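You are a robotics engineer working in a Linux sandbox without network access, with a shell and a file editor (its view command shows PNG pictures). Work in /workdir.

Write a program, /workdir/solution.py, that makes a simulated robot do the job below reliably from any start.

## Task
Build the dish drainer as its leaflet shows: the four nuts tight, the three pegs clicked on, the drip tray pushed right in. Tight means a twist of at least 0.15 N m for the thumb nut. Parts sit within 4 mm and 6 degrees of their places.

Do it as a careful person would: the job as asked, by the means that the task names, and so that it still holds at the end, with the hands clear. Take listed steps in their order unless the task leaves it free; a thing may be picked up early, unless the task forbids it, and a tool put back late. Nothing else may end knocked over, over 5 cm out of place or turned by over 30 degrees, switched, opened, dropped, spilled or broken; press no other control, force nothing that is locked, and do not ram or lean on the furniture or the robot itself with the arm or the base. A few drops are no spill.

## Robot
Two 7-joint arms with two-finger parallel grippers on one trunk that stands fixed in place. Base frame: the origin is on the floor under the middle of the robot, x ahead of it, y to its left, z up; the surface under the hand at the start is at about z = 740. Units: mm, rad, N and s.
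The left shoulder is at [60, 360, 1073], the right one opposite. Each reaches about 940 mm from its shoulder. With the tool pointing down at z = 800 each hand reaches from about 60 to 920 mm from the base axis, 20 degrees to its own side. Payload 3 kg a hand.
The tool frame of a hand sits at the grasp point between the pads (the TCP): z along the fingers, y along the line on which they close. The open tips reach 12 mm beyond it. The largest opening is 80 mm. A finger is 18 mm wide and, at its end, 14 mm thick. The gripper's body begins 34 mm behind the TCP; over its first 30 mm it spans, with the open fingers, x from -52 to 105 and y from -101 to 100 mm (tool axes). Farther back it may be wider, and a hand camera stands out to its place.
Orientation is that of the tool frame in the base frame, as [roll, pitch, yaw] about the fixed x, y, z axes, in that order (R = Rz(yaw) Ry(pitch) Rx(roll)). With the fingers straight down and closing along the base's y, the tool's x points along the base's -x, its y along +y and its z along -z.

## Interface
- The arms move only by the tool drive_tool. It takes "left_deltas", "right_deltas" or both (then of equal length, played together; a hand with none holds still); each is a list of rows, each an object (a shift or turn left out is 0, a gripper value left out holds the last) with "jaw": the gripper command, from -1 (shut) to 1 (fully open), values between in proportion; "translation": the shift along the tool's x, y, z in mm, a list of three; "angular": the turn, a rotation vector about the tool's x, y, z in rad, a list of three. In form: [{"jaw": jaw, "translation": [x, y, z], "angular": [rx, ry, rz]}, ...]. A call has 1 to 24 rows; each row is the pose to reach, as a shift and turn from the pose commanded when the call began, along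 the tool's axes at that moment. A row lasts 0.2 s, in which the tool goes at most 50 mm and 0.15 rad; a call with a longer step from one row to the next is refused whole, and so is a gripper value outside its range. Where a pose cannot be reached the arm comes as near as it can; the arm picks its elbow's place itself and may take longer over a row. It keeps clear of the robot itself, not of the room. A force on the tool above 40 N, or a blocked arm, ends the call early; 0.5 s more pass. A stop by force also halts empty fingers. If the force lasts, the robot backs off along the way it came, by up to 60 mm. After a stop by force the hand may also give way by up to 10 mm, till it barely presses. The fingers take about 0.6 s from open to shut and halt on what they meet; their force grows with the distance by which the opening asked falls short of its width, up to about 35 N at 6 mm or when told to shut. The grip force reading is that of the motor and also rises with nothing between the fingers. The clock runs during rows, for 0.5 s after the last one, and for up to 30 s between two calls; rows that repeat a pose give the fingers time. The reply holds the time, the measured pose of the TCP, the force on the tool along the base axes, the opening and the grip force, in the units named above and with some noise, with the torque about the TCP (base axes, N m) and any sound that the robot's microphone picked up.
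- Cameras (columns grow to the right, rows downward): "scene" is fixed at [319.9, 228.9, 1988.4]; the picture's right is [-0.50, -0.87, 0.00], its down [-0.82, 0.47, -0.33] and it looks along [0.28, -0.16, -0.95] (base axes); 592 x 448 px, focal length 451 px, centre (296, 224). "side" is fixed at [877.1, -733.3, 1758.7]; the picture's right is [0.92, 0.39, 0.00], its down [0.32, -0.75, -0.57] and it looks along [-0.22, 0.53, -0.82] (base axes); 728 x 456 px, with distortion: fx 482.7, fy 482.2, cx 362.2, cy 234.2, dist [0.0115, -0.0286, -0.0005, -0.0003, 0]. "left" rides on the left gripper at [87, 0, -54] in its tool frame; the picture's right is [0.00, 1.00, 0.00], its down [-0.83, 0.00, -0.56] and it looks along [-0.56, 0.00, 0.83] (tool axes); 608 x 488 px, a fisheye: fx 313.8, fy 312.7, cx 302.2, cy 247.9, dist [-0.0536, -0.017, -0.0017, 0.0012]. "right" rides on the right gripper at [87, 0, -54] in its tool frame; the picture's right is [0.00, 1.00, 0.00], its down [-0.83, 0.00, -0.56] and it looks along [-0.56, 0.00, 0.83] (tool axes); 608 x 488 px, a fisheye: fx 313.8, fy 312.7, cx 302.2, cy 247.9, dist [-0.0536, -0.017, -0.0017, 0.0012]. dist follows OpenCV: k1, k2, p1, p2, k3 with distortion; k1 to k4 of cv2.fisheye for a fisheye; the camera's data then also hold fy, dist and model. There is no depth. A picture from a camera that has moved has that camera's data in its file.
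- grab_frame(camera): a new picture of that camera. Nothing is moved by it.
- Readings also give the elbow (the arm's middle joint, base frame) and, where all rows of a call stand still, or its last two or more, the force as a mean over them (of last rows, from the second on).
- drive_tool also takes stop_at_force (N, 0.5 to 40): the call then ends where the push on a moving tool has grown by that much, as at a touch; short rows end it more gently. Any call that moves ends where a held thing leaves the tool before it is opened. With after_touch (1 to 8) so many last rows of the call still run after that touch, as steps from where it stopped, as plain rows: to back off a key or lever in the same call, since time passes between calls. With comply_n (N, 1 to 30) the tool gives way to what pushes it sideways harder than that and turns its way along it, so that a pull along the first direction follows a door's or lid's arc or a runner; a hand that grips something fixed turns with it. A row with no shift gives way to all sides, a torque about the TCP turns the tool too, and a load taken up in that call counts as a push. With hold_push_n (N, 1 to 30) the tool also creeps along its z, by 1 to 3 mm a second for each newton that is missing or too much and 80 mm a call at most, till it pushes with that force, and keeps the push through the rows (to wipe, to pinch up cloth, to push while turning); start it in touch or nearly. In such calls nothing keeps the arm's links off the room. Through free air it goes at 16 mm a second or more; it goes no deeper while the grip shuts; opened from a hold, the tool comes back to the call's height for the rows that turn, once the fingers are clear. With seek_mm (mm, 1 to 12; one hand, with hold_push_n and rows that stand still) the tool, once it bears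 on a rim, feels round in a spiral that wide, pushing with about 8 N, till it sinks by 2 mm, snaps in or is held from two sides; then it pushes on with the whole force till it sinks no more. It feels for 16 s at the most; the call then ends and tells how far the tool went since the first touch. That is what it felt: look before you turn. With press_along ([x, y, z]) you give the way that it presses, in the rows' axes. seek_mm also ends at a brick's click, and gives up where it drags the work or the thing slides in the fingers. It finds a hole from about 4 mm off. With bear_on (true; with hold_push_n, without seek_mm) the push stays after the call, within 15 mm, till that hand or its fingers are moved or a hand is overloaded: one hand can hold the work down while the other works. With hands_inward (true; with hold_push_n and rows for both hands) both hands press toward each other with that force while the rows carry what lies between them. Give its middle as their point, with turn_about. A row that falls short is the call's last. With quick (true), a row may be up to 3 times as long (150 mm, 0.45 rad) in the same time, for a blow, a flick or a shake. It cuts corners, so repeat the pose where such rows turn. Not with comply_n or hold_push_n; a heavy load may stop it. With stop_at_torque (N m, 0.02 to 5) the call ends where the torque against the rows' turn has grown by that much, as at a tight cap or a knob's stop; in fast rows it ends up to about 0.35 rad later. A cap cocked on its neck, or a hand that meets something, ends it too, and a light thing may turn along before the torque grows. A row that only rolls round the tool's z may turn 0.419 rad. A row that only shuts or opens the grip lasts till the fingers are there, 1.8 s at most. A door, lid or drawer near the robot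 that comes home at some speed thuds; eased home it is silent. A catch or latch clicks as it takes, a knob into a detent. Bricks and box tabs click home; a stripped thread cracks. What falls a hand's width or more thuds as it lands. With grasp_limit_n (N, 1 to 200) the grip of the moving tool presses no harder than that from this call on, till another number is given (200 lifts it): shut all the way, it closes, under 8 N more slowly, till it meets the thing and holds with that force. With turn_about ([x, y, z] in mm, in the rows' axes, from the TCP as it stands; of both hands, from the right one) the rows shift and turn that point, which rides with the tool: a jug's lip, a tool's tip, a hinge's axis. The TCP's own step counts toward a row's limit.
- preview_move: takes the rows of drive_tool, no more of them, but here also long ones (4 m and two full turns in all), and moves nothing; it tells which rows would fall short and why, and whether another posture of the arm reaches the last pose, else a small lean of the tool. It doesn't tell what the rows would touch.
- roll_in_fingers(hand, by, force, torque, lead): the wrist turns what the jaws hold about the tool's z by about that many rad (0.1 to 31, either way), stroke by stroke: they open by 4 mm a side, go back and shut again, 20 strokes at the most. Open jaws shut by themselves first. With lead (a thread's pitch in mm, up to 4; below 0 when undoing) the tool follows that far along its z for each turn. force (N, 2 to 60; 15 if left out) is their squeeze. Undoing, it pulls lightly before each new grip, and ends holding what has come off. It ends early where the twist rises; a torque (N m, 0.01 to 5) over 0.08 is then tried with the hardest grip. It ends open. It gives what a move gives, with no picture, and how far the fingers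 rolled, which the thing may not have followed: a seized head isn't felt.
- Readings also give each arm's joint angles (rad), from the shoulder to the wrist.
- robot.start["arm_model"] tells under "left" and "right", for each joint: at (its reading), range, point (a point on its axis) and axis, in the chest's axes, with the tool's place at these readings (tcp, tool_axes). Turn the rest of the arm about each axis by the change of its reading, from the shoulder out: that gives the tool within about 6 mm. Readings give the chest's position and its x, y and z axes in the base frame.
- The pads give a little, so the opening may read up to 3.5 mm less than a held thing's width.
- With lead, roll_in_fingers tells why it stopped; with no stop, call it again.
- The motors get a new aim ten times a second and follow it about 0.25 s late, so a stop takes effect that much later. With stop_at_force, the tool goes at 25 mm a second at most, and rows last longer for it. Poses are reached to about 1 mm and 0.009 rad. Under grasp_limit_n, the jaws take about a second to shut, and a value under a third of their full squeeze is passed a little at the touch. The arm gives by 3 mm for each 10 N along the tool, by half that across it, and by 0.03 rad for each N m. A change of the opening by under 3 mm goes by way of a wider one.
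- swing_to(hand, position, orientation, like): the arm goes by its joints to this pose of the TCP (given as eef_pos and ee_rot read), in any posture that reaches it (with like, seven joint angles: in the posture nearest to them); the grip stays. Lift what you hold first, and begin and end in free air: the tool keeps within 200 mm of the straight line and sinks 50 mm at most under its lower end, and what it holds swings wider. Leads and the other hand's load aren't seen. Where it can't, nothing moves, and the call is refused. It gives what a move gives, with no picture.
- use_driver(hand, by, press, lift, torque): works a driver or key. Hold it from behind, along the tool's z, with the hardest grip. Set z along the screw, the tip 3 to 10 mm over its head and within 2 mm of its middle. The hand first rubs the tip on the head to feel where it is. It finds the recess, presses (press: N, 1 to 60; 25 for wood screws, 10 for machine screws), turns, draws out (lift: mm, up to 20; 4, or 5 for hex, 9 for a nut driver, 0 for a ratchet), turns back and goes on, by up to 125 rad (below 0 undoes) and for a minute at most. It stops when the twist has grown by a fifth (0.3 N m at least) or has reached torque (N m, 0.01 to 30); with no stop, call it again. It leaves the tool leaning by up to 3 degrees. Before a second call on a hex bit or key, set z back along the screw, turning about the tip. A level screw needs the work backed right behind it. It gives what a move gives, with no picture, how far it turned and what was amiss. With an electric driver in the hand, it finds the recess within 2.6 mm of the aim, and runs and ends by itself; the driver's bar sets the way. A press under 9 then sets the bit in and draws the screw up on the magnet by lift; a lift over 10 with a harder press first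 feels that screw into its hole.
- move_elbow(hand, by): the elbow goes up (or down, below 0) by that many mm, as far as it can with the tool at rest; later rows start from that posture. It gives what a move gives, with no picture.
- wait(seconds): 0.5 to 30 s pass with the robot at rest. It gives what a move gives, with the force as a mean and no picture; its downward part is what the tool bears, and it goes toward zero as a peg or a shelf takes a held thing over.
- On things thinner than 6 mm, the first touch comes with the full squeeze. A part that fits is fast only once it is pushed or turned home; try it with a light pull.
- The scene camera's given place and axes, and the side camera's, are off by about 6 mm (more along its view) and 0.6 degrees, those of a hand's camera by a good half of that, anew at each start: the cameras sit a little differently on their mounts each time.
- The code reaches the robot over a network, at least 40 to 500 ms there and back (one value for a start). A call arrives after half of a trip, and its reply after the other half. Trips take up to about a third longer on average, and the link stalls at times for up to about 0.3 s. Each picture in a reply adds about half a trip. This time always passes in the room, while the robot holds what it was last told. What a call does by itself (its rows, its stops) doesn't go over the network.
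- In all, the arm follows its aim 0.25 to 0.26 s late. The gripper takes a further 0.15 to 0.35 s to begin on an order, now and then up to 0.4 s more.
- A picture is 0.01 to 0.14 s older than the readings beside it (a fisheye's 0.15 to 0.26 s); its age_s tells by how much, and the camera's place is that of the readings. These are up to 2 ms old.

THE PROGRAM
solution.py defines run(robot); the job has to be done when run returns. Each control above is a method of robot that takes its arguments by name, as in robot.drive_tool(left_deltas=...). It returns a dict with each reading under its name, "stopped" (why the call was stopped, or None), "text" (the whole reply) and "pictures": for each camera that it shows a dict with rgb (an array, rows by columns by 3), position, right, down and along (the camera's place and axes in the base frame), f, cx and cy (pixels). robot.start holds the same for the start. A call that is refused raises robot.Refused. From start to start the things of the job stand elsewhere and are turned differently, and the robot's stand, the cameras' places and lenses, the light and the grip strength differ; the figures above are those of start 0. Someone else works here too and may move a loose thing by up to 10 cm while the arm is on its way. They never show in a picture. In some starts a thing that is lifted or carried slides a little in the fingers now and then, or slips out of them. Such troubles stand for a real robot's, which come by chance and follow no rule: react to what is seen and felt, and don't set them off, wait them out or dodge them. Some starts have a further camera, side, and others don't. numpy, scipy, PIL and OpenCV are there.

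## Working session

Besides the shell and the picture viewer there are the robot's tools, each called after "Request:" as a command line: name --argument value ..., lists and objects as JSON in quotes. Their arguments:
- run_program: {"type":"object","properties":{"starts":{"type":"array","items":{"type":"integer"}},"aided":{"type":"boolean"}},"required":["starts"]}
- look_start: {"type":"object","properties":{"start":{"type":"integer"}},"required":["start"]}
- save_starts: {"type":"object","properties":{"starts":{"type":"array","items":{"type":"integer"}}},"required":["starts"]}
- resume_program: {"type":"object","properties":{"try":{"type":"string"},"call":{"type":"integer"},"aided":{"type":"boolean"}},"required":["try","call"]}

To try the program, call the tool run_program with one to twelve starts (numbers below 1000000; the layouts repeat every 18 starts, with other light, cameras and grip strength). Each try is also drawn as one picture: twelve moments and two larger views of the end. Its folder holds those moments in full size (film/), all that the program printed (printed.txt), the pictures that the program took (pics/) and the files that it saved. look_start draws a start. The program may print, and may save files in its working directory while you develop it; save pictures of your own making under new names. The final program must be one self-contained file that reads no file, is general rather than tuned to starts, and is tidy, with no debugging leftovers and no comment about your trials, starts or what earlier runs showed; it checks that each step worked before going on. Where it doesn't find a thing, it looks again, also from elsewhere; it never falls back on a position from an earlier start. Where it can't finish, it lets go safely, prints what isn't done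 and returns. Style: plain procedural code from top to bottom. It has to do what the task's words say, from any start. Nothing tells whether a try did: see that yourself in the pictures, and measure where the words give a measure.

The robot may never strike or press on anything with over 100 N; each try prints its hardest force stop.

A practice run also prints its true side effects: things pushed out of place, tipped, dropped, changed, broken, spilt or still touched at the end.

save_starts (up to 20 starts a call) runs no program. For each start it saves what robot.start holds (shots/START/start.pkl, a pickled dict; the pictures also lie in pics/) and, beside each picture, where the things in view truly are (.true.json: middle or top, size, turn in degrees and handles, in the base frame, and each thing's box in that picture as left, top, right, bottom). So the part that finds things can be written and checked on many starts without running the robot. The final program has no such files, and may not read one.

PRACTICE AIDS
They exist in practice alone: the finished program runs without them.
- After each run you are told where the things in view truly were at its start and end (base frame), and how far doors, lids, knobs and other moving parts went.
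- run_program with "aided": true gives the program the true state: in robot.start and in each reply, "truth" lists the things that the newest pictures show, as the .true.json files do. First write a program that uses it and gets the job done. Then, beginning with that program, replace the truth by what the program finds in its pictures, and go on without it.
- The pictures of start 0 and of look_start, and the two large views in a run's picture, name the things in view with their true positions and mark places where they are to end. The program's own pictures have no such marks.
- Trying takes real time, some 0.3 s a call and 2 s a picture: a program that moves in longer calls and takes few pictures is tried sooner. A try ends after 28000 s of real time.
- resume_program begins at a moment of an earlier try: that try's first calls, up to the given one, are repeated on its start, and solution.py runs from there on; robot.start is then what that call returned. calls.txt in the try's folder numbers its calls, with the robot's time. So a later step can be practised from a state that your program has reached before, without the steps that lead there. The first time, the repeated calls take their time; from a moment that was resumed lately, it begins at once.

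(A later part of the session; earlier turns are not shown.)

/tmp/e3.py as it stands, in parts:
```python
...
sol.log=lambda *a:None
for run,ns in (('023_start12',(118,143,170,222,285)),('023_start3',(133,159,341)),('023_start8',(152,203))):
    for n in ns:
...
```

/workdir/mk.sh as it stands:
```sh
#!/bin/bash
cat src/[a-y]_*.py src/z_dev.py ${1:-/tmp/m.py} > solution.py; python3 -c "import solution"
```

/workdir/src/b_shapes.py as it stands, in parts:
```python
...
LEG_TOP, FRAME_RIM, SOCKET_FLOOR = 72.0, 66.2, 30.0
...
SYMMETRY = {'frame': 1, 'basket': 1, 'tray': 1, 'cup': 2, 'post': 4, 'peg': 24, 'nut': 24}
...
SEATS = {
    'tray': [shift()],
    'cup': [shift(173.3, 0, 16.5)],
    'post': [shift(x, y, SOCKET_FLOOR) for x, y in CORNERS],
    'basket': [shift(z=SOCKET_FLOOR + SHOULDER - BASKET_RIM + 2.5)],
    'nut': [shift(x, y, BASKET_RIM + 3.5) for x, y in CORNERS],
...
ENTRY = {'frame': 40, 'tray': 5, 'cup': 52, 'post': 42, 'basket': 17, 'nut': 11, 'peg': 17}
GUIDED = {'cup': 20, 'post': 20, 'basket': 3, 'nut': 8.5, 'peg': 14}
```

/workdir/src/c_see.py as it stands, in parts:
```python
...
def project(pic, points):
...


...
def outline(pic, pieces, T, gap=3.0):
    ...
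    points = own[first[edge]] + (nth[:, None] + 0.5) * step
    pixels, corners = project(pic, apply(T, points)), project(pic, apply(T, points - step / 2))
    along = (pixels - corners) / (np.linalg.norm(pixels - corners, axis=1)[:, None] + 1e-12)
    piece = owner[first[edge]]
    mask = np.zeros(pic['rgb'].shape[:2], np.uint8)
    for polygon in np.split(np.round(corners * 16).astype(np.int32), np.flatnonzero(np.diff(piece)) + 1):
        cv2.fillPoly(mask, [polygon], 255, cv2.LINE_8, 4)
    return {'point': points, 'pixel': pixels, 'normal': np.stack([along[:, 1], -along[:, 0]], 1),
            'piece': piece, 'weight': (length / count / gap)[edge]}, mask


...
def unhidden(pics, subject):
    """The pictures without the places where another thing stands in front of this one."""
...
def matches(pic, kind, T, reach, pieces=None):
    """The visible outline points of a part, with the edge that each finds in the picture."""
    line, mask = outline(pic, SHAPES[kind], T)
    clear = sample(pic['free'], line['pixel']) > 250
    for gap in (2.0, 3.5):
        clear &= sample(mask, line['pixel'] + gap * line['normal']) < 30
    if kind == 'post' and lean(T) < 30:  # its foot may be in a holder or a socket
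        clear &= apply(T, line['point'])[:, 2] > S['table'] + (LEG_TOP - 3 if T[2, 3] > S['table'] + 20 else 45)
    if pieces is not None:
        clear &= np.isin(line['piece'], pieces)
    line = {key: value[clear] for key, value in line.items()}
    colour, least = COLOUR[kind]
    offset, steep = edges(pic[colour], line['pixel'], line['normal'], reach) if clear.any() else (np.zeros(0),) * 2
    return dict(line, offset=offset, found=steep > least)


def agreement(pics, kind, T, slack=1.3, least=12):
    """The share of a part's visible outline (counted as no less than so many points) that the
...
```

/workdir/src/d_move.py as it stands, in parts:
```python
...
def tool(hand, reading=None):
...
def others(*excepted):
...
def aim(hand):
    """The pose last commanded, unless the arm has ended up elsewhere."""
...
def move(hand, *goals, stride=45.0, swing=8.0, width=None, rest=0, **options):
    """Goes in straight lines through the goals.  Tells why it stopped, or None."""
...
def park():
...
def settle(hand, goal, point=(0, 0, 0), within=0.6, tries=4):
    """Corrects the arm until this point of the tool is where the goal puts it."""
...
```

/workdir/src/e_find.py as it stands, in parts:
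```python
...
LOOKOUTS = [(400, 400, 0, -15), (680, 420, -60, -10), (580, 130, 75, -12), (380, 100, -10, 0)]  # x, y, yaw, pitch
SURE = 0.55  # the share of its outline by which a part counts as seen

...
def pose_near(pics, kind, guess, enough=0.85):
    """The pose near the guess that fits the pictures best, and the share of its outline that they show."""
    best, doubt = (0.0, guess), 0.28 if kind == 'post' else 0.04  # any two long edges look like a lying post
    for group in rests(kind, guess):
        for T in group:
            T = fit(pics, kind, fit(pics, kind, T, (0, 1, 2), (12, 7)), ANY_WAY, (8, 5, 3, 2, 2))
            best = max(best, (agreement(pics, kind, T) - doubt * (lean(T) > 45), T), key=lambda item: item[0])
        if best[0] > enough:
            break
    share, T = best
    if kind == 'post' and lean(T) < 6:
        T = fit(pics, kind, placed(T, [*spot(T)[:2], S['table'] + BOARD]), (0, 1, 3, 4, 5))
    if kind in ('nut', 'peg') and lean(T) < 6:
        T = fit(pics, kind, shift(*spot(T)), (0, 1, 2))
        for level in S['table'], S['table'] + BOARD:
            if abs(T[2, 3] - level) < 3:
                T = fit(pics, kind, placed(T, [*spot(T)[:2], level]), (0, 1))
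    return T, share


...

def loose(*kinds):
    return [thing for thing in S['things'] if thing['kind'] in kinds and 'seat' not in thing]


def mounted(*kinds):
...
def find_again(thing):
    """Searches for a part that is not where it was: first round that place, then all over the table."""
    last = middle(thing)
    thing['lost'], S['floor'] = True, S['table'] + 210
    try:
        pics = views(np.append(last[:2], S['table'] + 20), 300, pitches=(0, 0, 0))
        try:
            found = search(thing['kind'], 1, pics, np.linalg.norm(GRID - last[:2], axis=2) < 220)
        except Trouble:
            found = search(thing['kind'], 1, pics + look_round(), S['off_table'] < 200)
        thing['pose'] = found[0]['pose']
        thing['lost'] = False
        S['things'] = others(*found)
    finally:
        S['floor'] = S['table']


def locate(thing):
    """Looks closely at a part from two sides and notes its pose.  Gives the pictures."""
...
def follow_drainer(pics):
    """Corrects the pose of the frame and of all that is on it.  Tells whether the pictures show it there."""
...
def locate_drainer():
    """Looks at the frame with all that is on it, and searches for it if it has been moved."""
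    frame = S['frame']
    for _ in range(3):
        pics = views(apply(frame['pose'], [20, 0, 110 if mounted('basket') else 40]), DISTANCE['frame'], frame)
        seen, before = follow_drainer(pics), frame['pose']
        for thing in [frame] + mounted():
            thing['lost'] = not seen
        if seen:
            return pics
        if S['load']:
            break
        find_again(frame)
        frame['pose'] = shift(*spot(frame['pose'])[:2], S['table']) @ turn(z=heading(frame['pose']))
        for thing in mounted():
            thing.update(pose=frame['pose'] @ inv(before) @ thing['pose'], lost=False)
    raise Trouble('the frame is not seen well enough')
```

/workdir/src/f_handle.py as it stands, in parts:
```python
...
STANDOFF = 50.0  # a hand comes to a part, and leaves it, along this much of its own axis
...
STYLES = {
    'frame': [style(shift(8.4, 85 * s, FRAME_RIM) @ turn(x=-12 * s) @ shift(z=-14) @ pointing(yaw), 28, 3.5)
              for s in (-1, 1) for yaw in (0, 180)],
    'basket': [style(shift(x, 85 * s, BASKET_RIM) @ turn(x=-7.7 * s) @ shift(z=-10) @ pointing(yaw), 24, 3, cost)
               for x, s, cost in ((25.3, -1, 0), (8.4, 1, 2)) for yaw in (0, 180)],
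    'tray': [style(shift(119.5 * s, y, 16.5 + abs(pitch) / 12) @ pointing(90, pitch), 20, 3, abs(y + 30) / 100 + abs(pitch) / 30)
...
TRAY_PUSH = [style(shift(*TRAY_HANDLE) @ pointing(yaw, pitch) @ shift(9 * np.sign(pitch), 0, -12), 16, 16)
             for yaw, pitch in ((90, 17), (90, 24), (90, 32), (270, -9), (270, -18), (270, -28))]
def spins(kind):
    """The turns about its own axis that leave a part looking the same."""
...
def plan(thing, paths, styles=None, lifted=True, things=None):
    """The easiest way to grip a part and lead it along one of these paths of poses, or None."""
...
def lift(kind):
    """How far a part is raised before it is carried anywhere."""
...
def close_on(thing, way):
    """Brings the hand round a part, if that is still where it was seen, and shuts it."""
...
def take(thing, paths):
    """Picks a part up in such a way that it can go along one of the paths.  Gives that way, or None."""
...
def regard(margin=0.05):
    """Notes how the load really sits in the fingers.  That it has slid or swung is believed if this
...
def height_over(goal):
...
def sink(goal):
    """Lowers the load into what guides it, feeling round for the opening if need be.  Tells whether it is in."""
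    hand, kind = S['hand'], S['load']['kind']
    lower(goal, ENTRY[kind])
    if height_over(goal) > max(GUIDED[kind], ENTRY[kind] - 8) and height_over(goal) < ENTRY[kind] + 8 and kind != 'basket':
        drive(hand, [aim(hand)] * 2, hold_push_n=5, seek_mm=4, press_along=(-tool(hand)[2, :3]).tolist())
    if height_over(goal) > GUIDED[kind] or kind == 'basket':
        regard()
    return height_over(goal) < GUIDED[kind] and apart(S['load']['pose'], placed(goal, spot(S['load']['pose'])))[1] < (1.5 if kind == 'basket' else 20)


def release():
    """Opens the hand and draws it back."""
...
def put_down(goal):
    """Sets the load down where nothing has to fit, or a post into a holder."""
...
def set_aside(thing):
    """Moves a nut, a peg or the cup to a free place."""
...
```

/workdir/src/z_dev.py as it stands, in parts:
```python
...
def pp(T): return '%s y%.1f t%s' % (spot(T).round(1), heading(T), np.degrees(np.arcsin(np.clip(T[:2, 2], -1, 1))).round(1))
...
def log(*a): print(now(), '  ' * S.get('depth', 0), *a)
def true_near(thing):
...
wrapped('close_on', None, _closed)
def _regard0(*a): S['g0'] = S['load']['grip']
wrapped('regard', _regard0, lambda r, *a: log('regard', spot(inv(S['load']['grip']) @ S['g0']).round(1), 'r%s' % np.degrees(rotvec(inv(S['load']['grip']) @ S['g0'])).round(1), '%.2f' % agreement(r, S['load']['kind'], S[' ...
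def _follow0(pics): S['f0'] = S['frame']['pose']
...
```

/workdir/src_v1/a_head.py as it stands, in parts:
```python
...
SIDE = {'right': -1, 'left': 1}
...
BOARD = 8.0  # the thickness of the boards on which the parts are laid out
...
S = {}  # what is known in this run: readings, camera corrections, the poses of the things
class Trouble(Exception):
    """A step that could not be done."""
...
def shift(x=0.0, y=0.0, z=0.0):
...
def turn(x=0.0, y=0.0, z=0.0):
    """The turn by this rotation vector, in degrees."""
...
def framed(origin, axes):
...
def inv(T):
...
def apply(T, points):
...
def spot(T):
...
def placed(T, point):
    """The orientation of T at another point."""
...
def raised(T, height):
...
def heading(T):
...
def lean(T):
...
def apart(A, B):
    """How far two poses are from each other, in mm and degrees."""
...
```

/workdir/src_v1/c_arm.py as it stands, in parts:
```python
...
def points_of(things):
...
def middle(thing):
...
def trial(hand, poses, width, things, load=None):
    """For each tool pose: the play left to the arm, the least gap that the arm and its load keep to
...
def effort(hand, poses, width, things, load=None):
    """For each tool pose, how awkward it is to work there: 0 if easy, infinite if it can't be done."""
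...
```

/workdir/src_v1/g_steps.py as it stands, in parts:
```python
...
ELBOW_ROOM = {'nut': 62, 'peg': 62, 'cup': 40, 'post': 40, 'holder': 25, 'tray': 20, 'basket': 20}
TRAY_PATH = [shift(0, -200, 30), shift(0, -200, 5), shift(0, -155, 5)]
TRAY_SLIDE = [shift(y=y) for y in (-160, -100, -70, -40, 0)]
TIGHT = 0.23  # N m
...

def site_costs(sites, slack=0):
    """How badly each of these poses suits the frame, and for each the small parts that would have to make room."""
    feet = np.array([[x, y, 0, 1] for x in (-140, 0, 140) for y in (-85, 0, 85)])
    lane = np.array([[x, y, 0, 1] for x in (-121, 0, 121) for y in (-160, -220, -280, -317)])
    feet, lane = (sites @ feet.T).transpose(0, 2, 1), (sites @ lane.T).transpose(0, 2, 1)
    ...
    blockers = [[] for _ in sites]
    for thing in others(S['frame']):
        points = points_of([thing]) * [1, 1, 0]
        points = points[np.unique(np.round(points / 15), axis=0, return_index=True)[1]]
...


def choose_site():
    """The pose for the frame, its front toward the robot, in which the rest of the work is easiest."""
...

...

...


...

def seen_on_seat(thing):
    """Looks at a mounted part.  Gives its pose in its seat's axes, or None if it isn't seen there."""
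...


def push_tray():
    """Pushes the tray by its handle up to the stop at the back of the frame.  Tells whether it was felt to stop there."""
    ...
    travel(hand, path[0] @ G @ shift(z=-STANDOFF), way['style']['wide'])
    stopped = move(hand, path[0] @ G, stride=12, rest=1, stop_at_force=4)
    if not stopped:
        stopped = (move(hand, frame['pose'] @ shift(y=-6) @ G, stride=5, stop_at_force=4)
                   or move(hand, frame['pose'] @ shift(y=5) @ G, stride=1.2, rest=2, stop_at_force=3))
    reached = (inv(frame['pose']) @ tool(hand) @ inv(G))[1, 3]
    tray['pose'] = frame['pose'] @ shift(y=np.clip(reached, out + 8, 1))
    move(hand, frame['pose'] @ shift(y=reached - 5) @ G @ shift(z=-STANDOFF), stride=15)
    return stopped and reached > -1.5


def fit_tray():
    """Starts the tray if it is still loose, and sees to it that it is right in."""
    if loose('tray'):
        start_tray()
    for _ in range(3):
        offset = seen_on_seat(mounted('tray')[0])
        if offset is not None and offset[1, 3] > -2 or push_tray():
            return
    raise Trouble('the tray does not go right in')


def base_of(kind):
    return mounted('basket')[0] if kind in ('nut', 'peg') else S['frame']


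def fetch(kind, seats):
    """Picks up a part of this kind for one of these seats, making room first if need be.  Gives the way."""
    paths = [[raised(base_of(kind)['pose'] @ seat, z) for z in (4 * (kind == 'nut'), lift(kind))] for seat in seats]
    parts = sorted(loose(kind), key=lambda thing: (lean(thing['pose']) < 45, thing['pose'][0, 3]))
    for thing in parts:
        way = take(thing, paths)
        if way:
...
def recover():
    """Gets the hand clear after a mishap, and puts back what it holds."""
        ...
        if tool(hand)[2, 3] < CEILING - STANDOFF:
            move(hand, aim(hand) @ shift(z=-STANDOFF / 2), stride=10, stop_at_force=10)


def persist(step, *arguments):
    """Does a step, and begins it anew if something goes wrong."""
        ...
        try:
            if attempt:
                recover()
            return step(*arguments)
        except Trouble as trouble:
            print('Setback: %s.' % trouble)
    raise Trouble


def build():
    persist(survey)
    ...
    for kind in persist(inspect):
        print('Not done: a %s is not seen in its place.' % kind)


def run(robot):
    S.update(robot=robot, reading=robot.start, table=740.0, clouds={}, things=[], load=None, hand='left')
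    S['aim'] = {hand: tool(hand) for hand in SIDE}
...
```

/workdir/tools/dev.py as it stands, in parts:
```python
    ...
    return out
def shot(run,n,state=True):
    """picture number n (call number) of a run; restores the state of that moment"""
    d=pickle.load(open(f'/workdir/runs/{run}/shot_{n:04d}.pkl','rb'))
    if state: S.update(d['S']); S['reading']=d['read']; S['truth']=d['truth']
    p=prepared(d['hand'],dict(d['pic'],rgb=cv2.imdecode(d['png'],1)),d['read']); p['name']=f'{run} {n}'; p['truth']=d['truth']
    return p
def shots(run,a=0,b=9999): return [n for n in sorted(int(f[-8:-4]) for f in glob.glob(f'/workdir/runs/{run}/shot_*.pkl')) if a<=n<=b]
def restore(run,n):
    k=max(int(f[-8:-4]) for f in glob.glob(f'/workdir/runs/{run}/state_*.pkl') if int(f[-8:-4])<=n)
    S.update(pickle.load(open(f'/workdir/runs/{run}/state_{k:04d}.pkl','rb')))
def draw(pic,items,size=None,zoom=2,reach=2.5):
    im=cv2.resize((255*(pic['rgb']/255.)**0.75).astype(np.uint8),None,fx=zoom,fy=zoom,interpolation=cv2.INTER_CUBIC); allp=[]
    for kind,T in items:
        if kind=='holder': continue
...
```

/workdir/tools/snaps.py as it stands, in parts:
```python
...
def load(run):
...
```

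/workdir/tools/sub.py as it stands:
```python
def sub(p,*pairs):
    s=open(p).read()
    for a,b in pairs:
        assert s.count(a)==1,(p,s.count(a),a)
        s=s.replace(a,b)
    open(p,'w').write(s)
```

```bash
cd /workdir; python3 - <<'E'
import sys; sys.path.insert(0,'tools')
from sub import sub
sub('src/c_see.py',
("'piece': piece, 'weight'","'piece': piece, 'step': step, 'weight'"),
("""    if kind == 'post' and lean(T) < 30:  # its foot may be in a holder or a socket
        clear &= apply(T, line['point'])[:, 2] > S['table'] + (LEG_TOP - 3 if T[2, 3] > S['table'] + 20 else 45)
""","""    if kind == 'post':  # its ends tell more than its long sides, but its foot may be in a holder or a socket
        line['weight'] *= 1 + 2.5 * (line['step'][:, 2] == 0)
        sleeve = S['table'] + (LEG_TOP - 3 if T[2, 3] > S['table'] + 20 else 45)
        clear &= (apply(T, line['point'])[:, 2] > sleeve) | (lean(T) > 30)
"""))
sub('tools/dev.py',
("""p['name']=f'{run} {n}'; p['truth']=d['truth']
""","""p['name']=f'{run} {n}'; p['truth']=d['truth']
    if run.startswith('023'):   # these stored the reading of the call before: take the tool's pose from the camera
        key=run,d['hand']
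        if key not in REL:
            D=[pickle.load(open(f'/workdir/runs/{run}/shot_{k:04d}.pkl','rb')) for k in shots(run,0,200)]
            D=[inv(tool(e['hand'],e['read']))@framed(e['pic']['position'],[e['pic'][a] for a in ('right','down','along')]) for e in D if e['hand']==d['hand']]
            REL[key]=placed(Rotation.from_matrix(np.array(D)[:,:3,:3]).mean().as_matrix().tolist() and framed([0,0,0],Rotation.from_matrix(np.array(D)[:,:3,:3]).mean().as_matrix().T),np.mean([spot(x) for x in D],0))
        T=framed(p['position'],p['axes'])@inv(REL[key]); d['read'][d['hand']+'_eef_pos']=spot(T); d['read'][d['hand']+'_ee_rot']=Rotation.from_matrix(T[:3,:3]).as_euler('xyz'); p['tool']=T
"""),
("def shot(run","REL={}\ndef shot(run"))
E
./mk.sh /tmp/m0.py; sed -i 's/ld\[.pose.\]=p\[.tool.\]@inv(G0); sol.regard(); T0/ld["pose"]=p["tool"]@inv(G0); sol.regard(); res.append(str(spot(inv(ld["pose"])@p["tool"]@inv(G0)).round(1))); T0/' /tmp/e3.py; sed -i "s/(118,143,170,222,285)/(141,143,168,170,190,220,222)/; s/(133,159,341)/(157,159,339,341,407)/; s/(152,203)/(176,178,203,230,257)/" /tmp/e3.py; OMP_NUM_THREADS=1 python3 /tmp/e3.py
```

```text
12 141 post [-0.7 -0.6 -0.1] 3.9/0.2 4.1/0.6 4.1/0.6 0.6/0.1 4.7/1.6 4.0/0.3 3.9/0.1 4.0/0.4 1.0/6.7 0.1/0.1 3.7/0.3 0.2s
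12 143 post [-0.6 -0.5 -0.2] 0.2/0.5 0.1/0.4 0.1/0.3 0.5/0.4 0.6/1.3 0.1/0.1 0.1/0.0 0.1/0.1 0.1/0.0 2.4/5.3 0.4/0.5 0.2s
12 168 post [-0.2  0.1 -0.1] 3.3/0.0 3.2/0.3 3.5/0.4 0.5/0.4 4.1/1.3 3.4/0.2 3.4/0.1 3.4/0.2 1.3/8.1 3.4/0.3 3.1/0.4 0.2s
12 170 post [-0.1  0.1 -0.1] 0.0/0.1 0.2/0.4 5.2/11.9 0.4/0.3 0.8/1.4 0.1/0.2 0.1/0.2 0.1/0.2 0.1/0.2 0.1/0.3 0.2/0.4 0.2s
12 190 post [-0.9  0.  -0.4] 3.3/0.2 3.2/0.1 3.6/0.7 0.6/0.4 4.1/1.6 3.4/0.4 3.3/0.2 2.6/6.9 0.5/7.4 0.1/0.2 2.6/1.1 0.2s
12 220 post [-0.4 -0.  -0.1] 0.9/2.6 4.5/0.1 4.8/0.6 0.6/0.2 5.4/1.5 4.6/0.3 4.5/0.2 4.6/0.3 1.6/8.3 0.2/0.0 4.4/0.3 0.2s
12 222 post [-0.2  0.2 -0.1] 0.2/0.4 0.1/0.2 0.1/0.2 0.9/1.5 0.5/1.2 0.1/0.2 0.1/0.2 0.1/0.2 0.1/0.2 0.0/0.1 0.4/0.8 0.2s
3 157 post [-0.5  0.1  0.1] 4.4/0.0 4.7/0.5 4.7/0.5 4.2/0.6 4.5/0.0 4.5/0.2 4.3/0.1 4.6/0.2 4.5/0.2 0.2/0.0 4.2/0.5 0.2s
3 159 post [-0.2  0.1  0.1] 0.1/0.4 0.5/0.7 0.0/0.2 0.4/0.4 0.7/1.2 0.0/0.2 0.2/0.2 0.5/0.8 0.2/0.2 0.0/0.1 0.5/0.8 0.2s
3 339 post [ 1.  -0.4 -0. ] 0.4/0.3 0.2/0.2 0.7/0.8 2.6/0.2 1.2/1.8 2.9/0.1 0.1/0.4 0.5/0.4 0.5/0.3 6.1/6.1 3.2/6.6 0.2s
3 341 post [-1.2 -0.4 -0. ] 0.1/0.3 0.3/0.8 0.3/0.3 0.4/0.4 1.3/2.7 0.0/0.1 0.0/0.1 0.0/0.1 0.0/0.1 0.0/0.0 0.3/0.7 0.7s
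3 407 post [-0.3  0.4  0.2] 0.2/0.3 0.3/0.1 0.3/0.1 0.6/1.2 0.3/1.2 0.7/1.2 0.7/1.3 0.4/0.4 0.4/0.4 1.9/4.9 0.6/1.1 0.2s
8 176 post [-0.7 -0.6 -0.1] 4.3/0.7 4.2/0.5 4.2/0.5 0.6/0.3 5.1/2.6 4.0/0.2 3.9/0.1 4.1/0.2 15.0/4.6 4.0/0.3 3.8/0.4 0.2s
8 178 post [-4.5  0.3  0.3] 0.3/0.7 0.3/0.6 0.3/0.6 0.5/0.2 2.9/0.0 0.0/0.1 2.6/0.0 0.0/0.1 19.2/1.0 0.1/0.2 0.3/0.5 0.2s
8 203 post [ 0.  -0.6  0. ] 1.1/3.0 0.2/0.4 0.2/0.4 0.5/0.3 0.8/1.4 0.0/0.0 0.0/0.0 0.0/0.0 0.0/0.0 2.3/5.1 4.1/8.6 0.2s
8 230 post [0.4 0.3 0.2] 0.2/0.4 0.3/0.8 0.2/0.3 0.4/0.9 0.8/1.3 0.1/0.2 0.1/0.2 0.1/0.2 0.1/0.2 0.1/0.0 0.4/0.9 0.2s
8 257 post [-0.2 -0.8 -0. ] 0.2/0.5 0.1/0.3 0.1/0.3 0.3/0.8 0.6/1.4 0.1/0.1 0.1/0.1 0.1/0.1 0.1/0.1 5.0/11.1 0.3/0.8 0.2s
```

```bash
cd /workdir; cat > /tmp/v1.py <<'E'
import sys; sys.path.insert(0,'/workdir/tools')
from dev import *
ims=[]
for run,ns in (('023_start12',(141,143,220,222)),('023_start8',(176,178,180,203))):
    for n in ns:
        p=shot(run,n); T=p['tool']@inv(S['load']['grip'])
        im=draw(p,[('post',T)],zoom=7); c=project(p,spot(T)[None])[0]; x=int(im.shape[1]-c[0]*7); y=int(im.shape[0]-c[1]*7)
        ims.append(im[y-170:y+170,x-170:x+170])
cv2.imwrite('view/a.png',np.vstack([np.hstack(ims[:4]),np.hstack(ims[4:])])[...,::-1])
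E
python3 /tmp/v1.py
```

```text
(no output)
```

View /workdir/view/a.png

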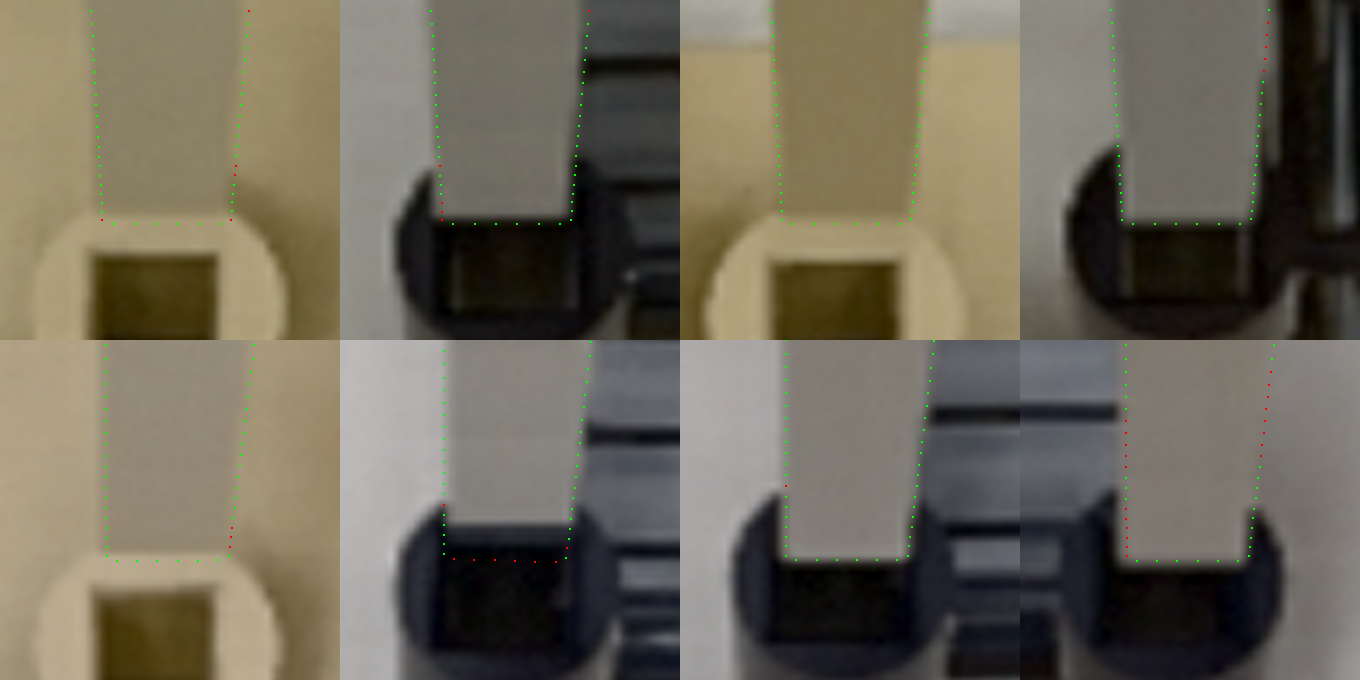

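```bash
cd /workdir; cat > /tmp/e4.py <<'E'
import sys; sys.path.insert(0,'/workdir/tools')
from dev import *
for run,pairs in (('023_start12',(131,159,184,212)),('023_start3',(147,175,244,331,398,223,239,315,383))):
    for n in pairs:
        ns=shots(run,0,n)[-2:]; pics=[shot(run,k) for k in ns]
        g=pics[-1]['position']
        def off(t): 
            return max(np.linalg.norm(project(p,middle(t)[None])[0]-[p['cx'],p['cy']]) for p in pics)
        thing=min(loose('post'),key=off); pics=unhidden(pics,thing)
        T,share=pose_near(pics,'post',thing['pose']); print(run,n,'%.0f'%off(thing),pp(T),'%.2f'%share,true_near(dict(thing,pose=T)))
print('drainer with a load')
for run,n in (('023_start1',(90,92)),('023_start1',(230,232)),('023_start12',(80,83)),('023_start8',(293,295))):
    pics=[shot(run,k) for k in n]; print(run,n,follow_drainer(pics),'%.2f'%agreement(unhidden(pics,S['frame']),'frame',S['frame']['pose'],least=400))
E
OMP_NUM_THREADS=1 python3 /tmp/e4.py 2>&1 | grep -v "#"
```

```text
Traceback (most recent call last):
  File "/tmp/e4.py", line 10, in <module>
    T,share=pose_near(pics,'post',thing['pose']); print(run,n,'%.0f'%off(thing),pp(T),'%.2f'%share,true_near(dict(thing,pose=T)))
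            ~~~~~~~~~^^^^^^^^^^^^^^^^^^^^^^^^^^^
  File "/workdir/solution.py", line 866, in pose_near
    for group in rests(kind, guess):
                 ~~~~~^^^^^^^^^^^^^
  File "/workdir/solution.py", line 852, in rests
    upright = shift(*centre[:2], max(ground(centre), points_of([{'kind': kind, 'pose': guess}])[:, 2].min()))
                                     ~~~~~~^^^^^^^^
  File "/workdir/solution.py", line 277, in ground
    return S['table'] + BOARD * (on_map('off_boards', points) < margin)
                                 ~~~~~~^^^^^^^^^^^^^^^^^^^^^^
  File "/workdir/solution.py", line 272, in on_map
    return S[name][cells[..., 0], cells[..., 1]]
           ~^^^^^^
KeyError: 'off_boards'
```

```bash
cd /workdir; sed -i 's/        ns=shots(run,0,n)\[-2:\]/        restore(run,n); ns=shots(run,0,n)[-2:]/' /tmp/e4.py; OMP_NUM_THREADS=1 python3 /tmp/e4.py 2>&1 | grep -v "#"
```

```text
023_start12 131 8 [ 640.4 -430.   747.8] y-2.3 t[-0.2 -0. ] 0.93 ERR [ 0.1 -0.   0.3] y-2 tilt 0
023_start12 159 7 [ 640.9 -339.6  747.8] y-2.1 t[-0.   0.1] 0.84 ERR [-0.1  0.5  0.3] y-2 tilt 0
023_start12 184 4 [ 720.7 -340.1  747.8] y87.3 t[ 0.1 -0. ] 0.90 ERR [-0.1 -0.1  0.3] y-3 tilt 0
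023_start12 212 7 [ 720.5 -430.2  747.8] y-2.2 t[0.1 0.1] 0.92 ERR [ 0.7 -0.1  0.3] y-2 tilt 0
023_start3 147 2 [ 689.8 -384.5  747.3] y0.3 t[-0.1 -0.1] 0.91 ERR [ 0.6  0.3 -0.2] y0 tilt 0
023_start3 175 3 [ 690.  -294.7  747.3] y-0.2 t[-0.3  0.1] 0.70 ERR [ 0.6  0.4 -0.2] y-0 tilt 0
023_start3 244 2 [ 769.4 -384.6  747.3] y0.1 t[ 0. -0.] 0.88 ERR [ 0.4  0.4 -0.2] y0 tilt 0
023_start3 331 3 [ 714.7 -327.4  747.3] y-5.0 t[-0.1  0. ] 0.89 ERR [ 0.5 -0.3 -0.2] y-0 tilt 0
023_start3 398 4 [ 793.6 -335.   747.3] y-3.7 t[0.  0.1] 0.95 ERR [ 0.6  0.1 -0.2] y1 tilt 0
023_start3 223 1 [885.8 339.1 747.4] y57.1 t[-1.6  1. ] 0.36 ERR [351.4 500.5 -22.2] y39 tilt 0
023_start3 239 3 [873.6 207.4 747.4] y55.8 t[ 4.2 -1.4] 0.51 ERR [347.8 365.3 -22.3] y38 tilt 0
023_start3 315 3 [880.8 185.  747.3] y54.4 t[ 0.3 -0.5] 0.48 ERR [349.2 344.3 -22.2] y36 tilt 0
023_start3 383 2 [894.4 214.3 747.4] y80.0 t[-6.1 -0.7] 0.45 ERR [191.6 319.3 -23.6] y-28 tilt 0
drainer with a load
023_start1 (90, 92) True 0.98
023_start1 (230, 232) True 0.98
023_start12 (80, 83) True 0.97
023_start8 (293, 295) False 0.02
```

```bash
cd /workdir; python3 - <<'E'
import sys,re; sys.path.insert(0,'tools')
from sub import sub
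sub('src/e_find.py',
("    if kind == 'post' and lean(T) < 6:\n","    if kind == 'post' and lean(T) < 6 and abs(T[2, 3] - S['table'] - BOARD) < 8:\n"),
("""        frame['pose'] = shift(*spot(frame['pose'])[:2], S['table']) @ turn(z=heading(frame['pose']))
""","""        frame['pose'] = on_table(frame['pose'])
"""),
("""def loose(*kinds):""","""def on_table(T):
    \"\"\"The pose of a flat part, without the small errors that lift or tilt it.\"\"\"
    return shift(*spot(T)[:2], S['table']) @ turn(z=heading(T))


def loose(*kinds):"""),
("SURE = 0.55","SURE = 0.58"))
s=open('src/g_steps.py').read()
a=s.index("def choose_site"); b=s.index("def seen_on_seat")
s=s[:a]+'''def least_effort(hand, kind, path, styles, things):
    """How awkward it is, with the best of these grips, to lead a part along a path of poses."""
    poses = np.array([T @ spin @ way['grip'] for way in styles for spin in spins(kind)[::1 + SYMMETRY[kind] // 8] for T in path])
    costs = effort(hand, poses, styles[0]['wide'], [thing for thing in things if thing['kind'] != kind])
    return costs.reshape(-1, len(path)).max(1).min()


def choose_site():
    """The pose for the frame, its front toward the robot, in which the rest of the work is easiest."""
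    sites = np.array([shift(x, y, S['table']) @ turn(z=yaw)
                      for x in range(520, 760, 25) for y in range(-140, 150, 14) for yaw in range(-108, -71, 9)])
    costs, blockers = site_costs(sites, others(S['frame']))
    costs += np.abs(sites[:, 0, 3] - 570) / 100 + np.abs(sites[:, 0, 0]) * 1.5
    best = (np.inf, None)
    for k in np.argsort(costs)[:40]:
        if costs[k] >= best[0]:
            break
        site, things = sites[k], others(S['frame'], *blockers[k]) + [{'kind': 'frame', 'pose': sites[k]}]
        cost = costs[k] + least_effort('left', 'tray', site @ TRAY_PATH, STYLES['tray'][4::9], things)
        cost += min(least_effort(hand, 'tray', site @ TRAY_SLIDE, TRAY_PUSH, things) for hand in SIDE)
        cost += least_effort('right', 'cup', site @ SEATS['cup'], STYLES['cup'][:9], things)
        for seat in site @ SEATS['basket'][0] @ SEATS['nut']:
            cost += min(least_effort(hand, 'nut', [seat], STYLES['nut'][:1], things) + (hand == 'left') for hand in SIDE)
        best = min(best, (cost, k), key=lambda item: item[0])
    if best[1] is None:
        raise Trouble('there is no room to build in')
    return sites[best[1]], blockers[best[1]]


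def frame_has_room():
    """Whether the frame stands flat on the table, with a free way for the tray."""
    costs, blockers = site_costs(S['frame']['pose'][None], others(S['frame'], *loose('tray')), 10)
    return lean(S['frame']['pose']) < 1 and costs[0] < np.inf and not blockers[0]


def place_frame():
    """Stands the frame where there is room to slide the tray in from its front."""
    frame = S['frame']
    S['site'], blockers = choose_site()
    for thing in blockers:
        set_aside(thing)
    if not take(frame, [[S['site'], raised(S['site'], lift('frame'))]]):
        raise Trouble('the frame is out of reach')
    put_down(S['site'])
    locate(frame)
    if not frame_has_room():
        raise Trouble('the frame does not stand where it should')
    S['site'] = frame['pose'] = on_table(frame['pose'])


def start_tray():
    """Lays the tray before the frame, and leads it by its wall between the legs as far as the hand has room."""
    frame, tray = S['frame'], loose('tray')[0]
    if not frame_has_room():
        place_frame()
    if max(np.divide(apart(tray['pose'], frame['pose'] @ TRAY_PATH[1]), (15, 4))) > 1:
        if not take(tray, [frame['pose'] @ TRAY_PATH]):
            raise Trouble('the tray cannot be brought to the frame')
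        put_down(frame['pose'] @ TRAY_PATH[1])
    if not follow_drainer(locate(tray)):
        locate_drainer()
    if max(np.divide(apart(tray['pose'], frame['pose'] @ TRAY_PATH[1]), (15, 4))) > 1:
        raise Trouble('the tray does not lie before the frame')
    tray['pose'] = on_table(tray['pose'])
    way = plan(tray, [frame['pose'] @ TRAY_PATH[1:]], lifted=False)
    if not way:
        raise Trouble('the tray is out of reach')
    close_on(tray, way)
    hand, G = way['hand'], tray['grip']
    stages = np.array([frame['pose'] @ shift(0, y, 1) for y in range(-200, -99, 5)])
    room = np.isfinite(effort(hand, stages @ G, 20, others(tray))) & (trial(hand, stages @ G, 20, [frame])[1] > 10)
    goal = stages[max(np.cumprod(room).sum() - 1, 9)]
    S['load'] = tray
    move(hand, stages[0] @ G, stride=3, swing=1, rest=1, stop_at_force=4)
    settle(hand, stages[0] @ G, apply(inv(G), [0, 85, 0]), within=0.4)
    for _ in range(3):
        if apart(tool(hand), goal @ G)[0] > 5:
            move(hand, goal @ G, stride=5, rest=1, stop_at_force=4)
    if apart(tool(hand), goal @ G)[0] > 5:
        move(hand, stages[0] @ G, stride=10)
    release()
    tray['pose'] = on_table(tray['pose'])
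    if apart(tray['pose'], goal)[0] > 8:
        raise Trouble('the tray does not go in between the legs')
    tray['seat'] = 0


'''+s[b:]
a=s.index("    stopped = move(hand, path[0] @ G, stride=12"); b=s.index("def base_of")
s=s[:a]+'''    move(hand, path[0] @ G, stride=12, rest=1, stop_at_force=4)
    reached, before, stopped = out, -np.inf, None
    while before + 2 < reached < -1.5 and apart(tool(hand), frame['pose'] @ shift(y=reached) @ G)[0] < 5:
        stopped = (reached < -8 and move(hand, frame['pose'] @ shift(y=-6) @ G, stride=5, stop_at_force=4)
                   or move(hand, frame['pose'] @ shift(y=5) @ G, stride=1.2, rest=2, stop_at_force=3))
        before, reached = reached, (inv(frame['pose']) @ tool(hand) @ inv(G))[1, 3]
    tray['pose'] = frame['pose'] @ shift(y=np.clip(reached, out + 8, 1))
    move(hand, frame['pose'] @ shift(y=reached - 5) @ G @ shift(z=-STANDOFF), stride=15)
    return stopped and reached > -1.5


def fit_tray():
    """Brings the tray in if it is still loose, and sees to it that it is right in."""
    if loose('tray'):
        start_tray()
        push_tray()
    tray = mounted('tray')[0]
    for _ in range(3):
        offset = seen_on_seat(tray)
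        if offset is not None and offset[1, 3] > -1.5:
            return
        if push_tray():
            return
        if offset is None:
            del tray['seat']
            tray['lost'] = True
            break
    raise Trouble('the tray is not right in')


'''+s[b:]
open('src/g_steps.py','w').write(s)
sub('src/g_steps.py',
("TRAY_PATH = [shift(0, -200, 30), shift(0, -200, 5), shift(0, -155, 5)]\nTRAY_SLIDE = [shift(y=y) for y in (-160, -100, -70, -40, 0)]",
 "TRAY_PATH = np.array([shift(0, -200, 45), shift(0, -200), shift(0, -155)])\nTRAY_SLIDE = np.array([shift(y=y) for y in (-160, -100, -70, -40, 0)])"),
("def site_costs(sites, slack=0):","def site_costs(sites, things, slack=0):"),
("    for thing in others(S['frame']):\n        points = points_of","    for thing in things:\n        points = points_of"),
("""            move(hand, aim(hand) @ shift(z=-STANDOFF / 2), stride=10, stop_at_force=10)
""","""            move(hand, aim(hand) @ shift(z=-STANDOFF / 2), stride=10, stop_at_force=10)
"""),
("""            if attempt:
                recover()
            return step""","""            if attempt:
                recover()
            if step is not survey and S['frame'].get('lost'):
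                locate_drainer()
            return step"""),
("""    except Trouble:
        print('Not done:', ', '.join(thing['kind'] for thing in loose(*SEATS)) or 'the last step')
        try:
            recover()
        except Trouble as trouble:
            print(trouble)
    park()
""","""    except Trouble:
        print('Not done:', ', '.join(thing['kind'] for thing in loose(*SEATS)) or 'the last step')
        give_up()
"""),
("""def build():""","""def give_up():
    \"\"\"Lets go of whatever the hand holds, where it came from or else right below, and clears the table.\"\"\"
    for step in (recover, let_down, park):
        try:
            step()
        except Trouble as trouble:
            print('Setback: %s.' % trouble)


def let_down():
    if S['load']:
        hand = S['hand']
        move(hand, raised(aim(hand), S['table'] - 3 - points_of([S['load']])[:, 2].min()), stride=5, stop_at_force=5)
        release()


def build():"""),
("""        print('Not done: a %s is not seen in its place.' % kind)
""","""        print('Not done: a %s is not seen in its place.' % kind)
    persist(park)
"""),
("S.update(robot=robot, reading=robot.start, table=740.0, clouds={}, things=[], load=None, hand='left')","S.update(robot=robot, reading=robot.start, table=740.0, clouds={}, load=None, hand='left')"))
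sub('src/f_handle.py',
("""    if height_over(goal) > GUIDED[kind] or kind == 'basket':
        regard()
    return height_over(goal) < GUIDED[kind] and apart(S['load']['pose'], placed(goal, spot(S['load']['pose'])))[1] < (1.5 if kind == 'basket' else 20)
""","""    if height_over(goal) > GUIDED[kind] or kind == 'basket':
        regard(margin=0)
    return height_over(goal) < GUIDED[kind] and (kind != 'basket' or lean(S['load']['pose']) < 1.5)
"""),
("""    if height_over(goal) > max(GUIDED[kind], ENTRY[kind] - 8) and height_over(goal) < ENTRY[kind] + 8 and kind != 'basket':
""","""    if kind != 'basket' and max(GUIDED[kind], ENTRY[kind] - 8) < height_over(goal) < ENTRY[kind] + 8:
"""))
sub('src/z_dev.py',("def _regard0(*a):","def _regard0(*a, **k):"),("lambda r, *a: log('regard'","lambda r, *a, **k: log('regard'"))
E
./mk.sh /tmp/m0.py; cat tools/offsurvey.py; export OMP_NUM_THREADS=1; (timeout 500 python3 tools/fake.py 1 2>&1 | grep -v "regard\|drainer\|located\|lowered" | cut -c1-160 | tail -40) & (timeout 550 python3 tools/offsurvey.py 2>&1 | cut -c1-200 | tail -30); wait; rm -f calls.log state_*.pkl
```

```text
from dev import *
import solution as sol
for st in map(int,sys.argv[1:]):
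    run=f'runs/020_start{st}'; t0=time.time()
    S['calibrated']=False
    sv=pics_of(run,'survey'); ca=pics_of(run,'calib')
    def vw(target,d,subject=None,pitches=(0,0),hand=None):
        if hand: return [p for p in ca if p['hand']==hand]
        print('   VIEW',target); return []
    sol.views=vw; sol.look_round=lambda:list(sv)
    print('###',st,len(sv),len(ca))
    try: survey()
    except Trouble as e: print('TROUBLE',e)
    S['truth']=pickle.load(open(run+'/truth.pkl','rb'))
    for t in S['things']:
        if t['kind']!='holder': print('  ',t['kind'],true_near(t))
    print('cpu',time.time()-t0)
 305.3 #101  closed left nut cost 2.5 pitch 0 w 25 path 0
 374.4 #120  roll stopped 38.2 [632.05 165.57 939.5 ] [ 0.  -0.3 -1.2] [0, 0, 0.3]
 380.6 #124  tight True turned 38.4 twist 0.30 [632.05 165.57 939.5 ] [ 0.  -0.3 -1.2]
 384.4 #126  == fit_nut
 396.2 #130  closed right nut cost 2.2 pitch 0 w 25 path 2
 463.1 #149  roll stopped 38.1 [ 507.95 -137.57  939.5 ] [-0.8 -0.1 -0.5] [0, 0, 0.3]
 469.3 #153  tight True turned 38.2 twist 0.30 [ 507.95 -137.57  939.5 ] [-0.8 -0.1 -0.5]
 473.1 #155  == fit_nut
 484.1 #159  closed right nut cost 1.9 pitch 0 w 25 path 0
 552.6 #178  roll stopped 38.8 [ 675.85 -110.98  939.5 ] [-0.8 -0.1 -0.5] [0, 0, 0.3]
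 558.8 #182  tight True turned 39.0 twist 0.30 [ 675.85 -110.98  939.5 ] [-0.8 -0.1 -0.5]
 562.6 #184  == fit_nut
 572.1 #187  closed right nut cost 5.8 pitch 0 w 25 path 0
 649.4 #208  roll stopped 40.0 [464.15 138.98 939.5 ] [-0.8 -0.1 -0.5] [0, 0, 0.3]
 655.6 #212  tight True turned 40.1 twist 0.30 [464.15 138.98 939.5 ] [-0.8 -0.1 -0.5]
 659.4 #214  == mount peg
 668.3 #217  closed right peg cost 0.1 pitch 0 w 12 path 0
 682.8 #222  ! drive_tool  ['heard: snap'] [454.26  71.6  964.97] [-0.8 -0.1 -0.5]
 682.8 #222  clicked True [ 0.  -0.  -4.3] y-0.0 t[-0. -0.] [-0.8 -0.1 -0.5]
 686.6 #224  == mount peg
 695.7 #227  closed right peg cost 0.1 pitch 0 w 12 path 1
 709.0 #232  ! drive_tool  ['heard: snap'] [477.73 -76.55 964.97] [-0.8 -0.1 -0.5]
 709.0 #232  clicked True [-0.  -0.  -4.3] y-0.0 t[-0. -0.] [-0.8 -0.1 -0.5]
 712.8 #234  == mount peg
 720.7 #237  closed right peg cost 0.1 pitch 0 w 12 path 0
 735.0 #242  ! drive_tool  ['heard: snap'] [466.    -2.47 964.97] [-0.8 -0.1 -0.5]
 735.0 #242  clicked True [ 0.  -0.  -4.3] y-0.0 t[0. 0.] [-0.8 -0.1 -0.5]
 738.8 #244  == fit_tray
 738.8 #244  on seat tray [-0.  1.  0.] y0.0 t[0. 0.] 
 738.8 #244  == inspect
 738.8 #244  on seat cup [-0.  0.  0.] y0.0 t[0. 0.] 
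 738.8 #244  on seat nut [0. 0. 0.] y0.0 t[0. 0.] 
 738.8 #244  on seat nut [-0.  0.  0.] y0.0 t[0. 0.] 
 738.8 #244  on seat nut [0. 0. 0.] y0.0 t[0. 0.] 
 738.8 #244  on seat nut [-0.  0.  0.] y0.0 t[0. 0.] 
 738.8 #244  on seat peg [0. 0. 0.] y0.0 t[0. 0.] 
 738.8 #244  on seat peg [ 0. -0.  0.] y0.0 t[0. 0.] 
 738.8 #244  on seat peg [-0.  0.  0.] y0.0 t[0. 0.] 
 738.8 #244  == park
###### cpu 130.03998351097107 sim 742.7000000000008
```

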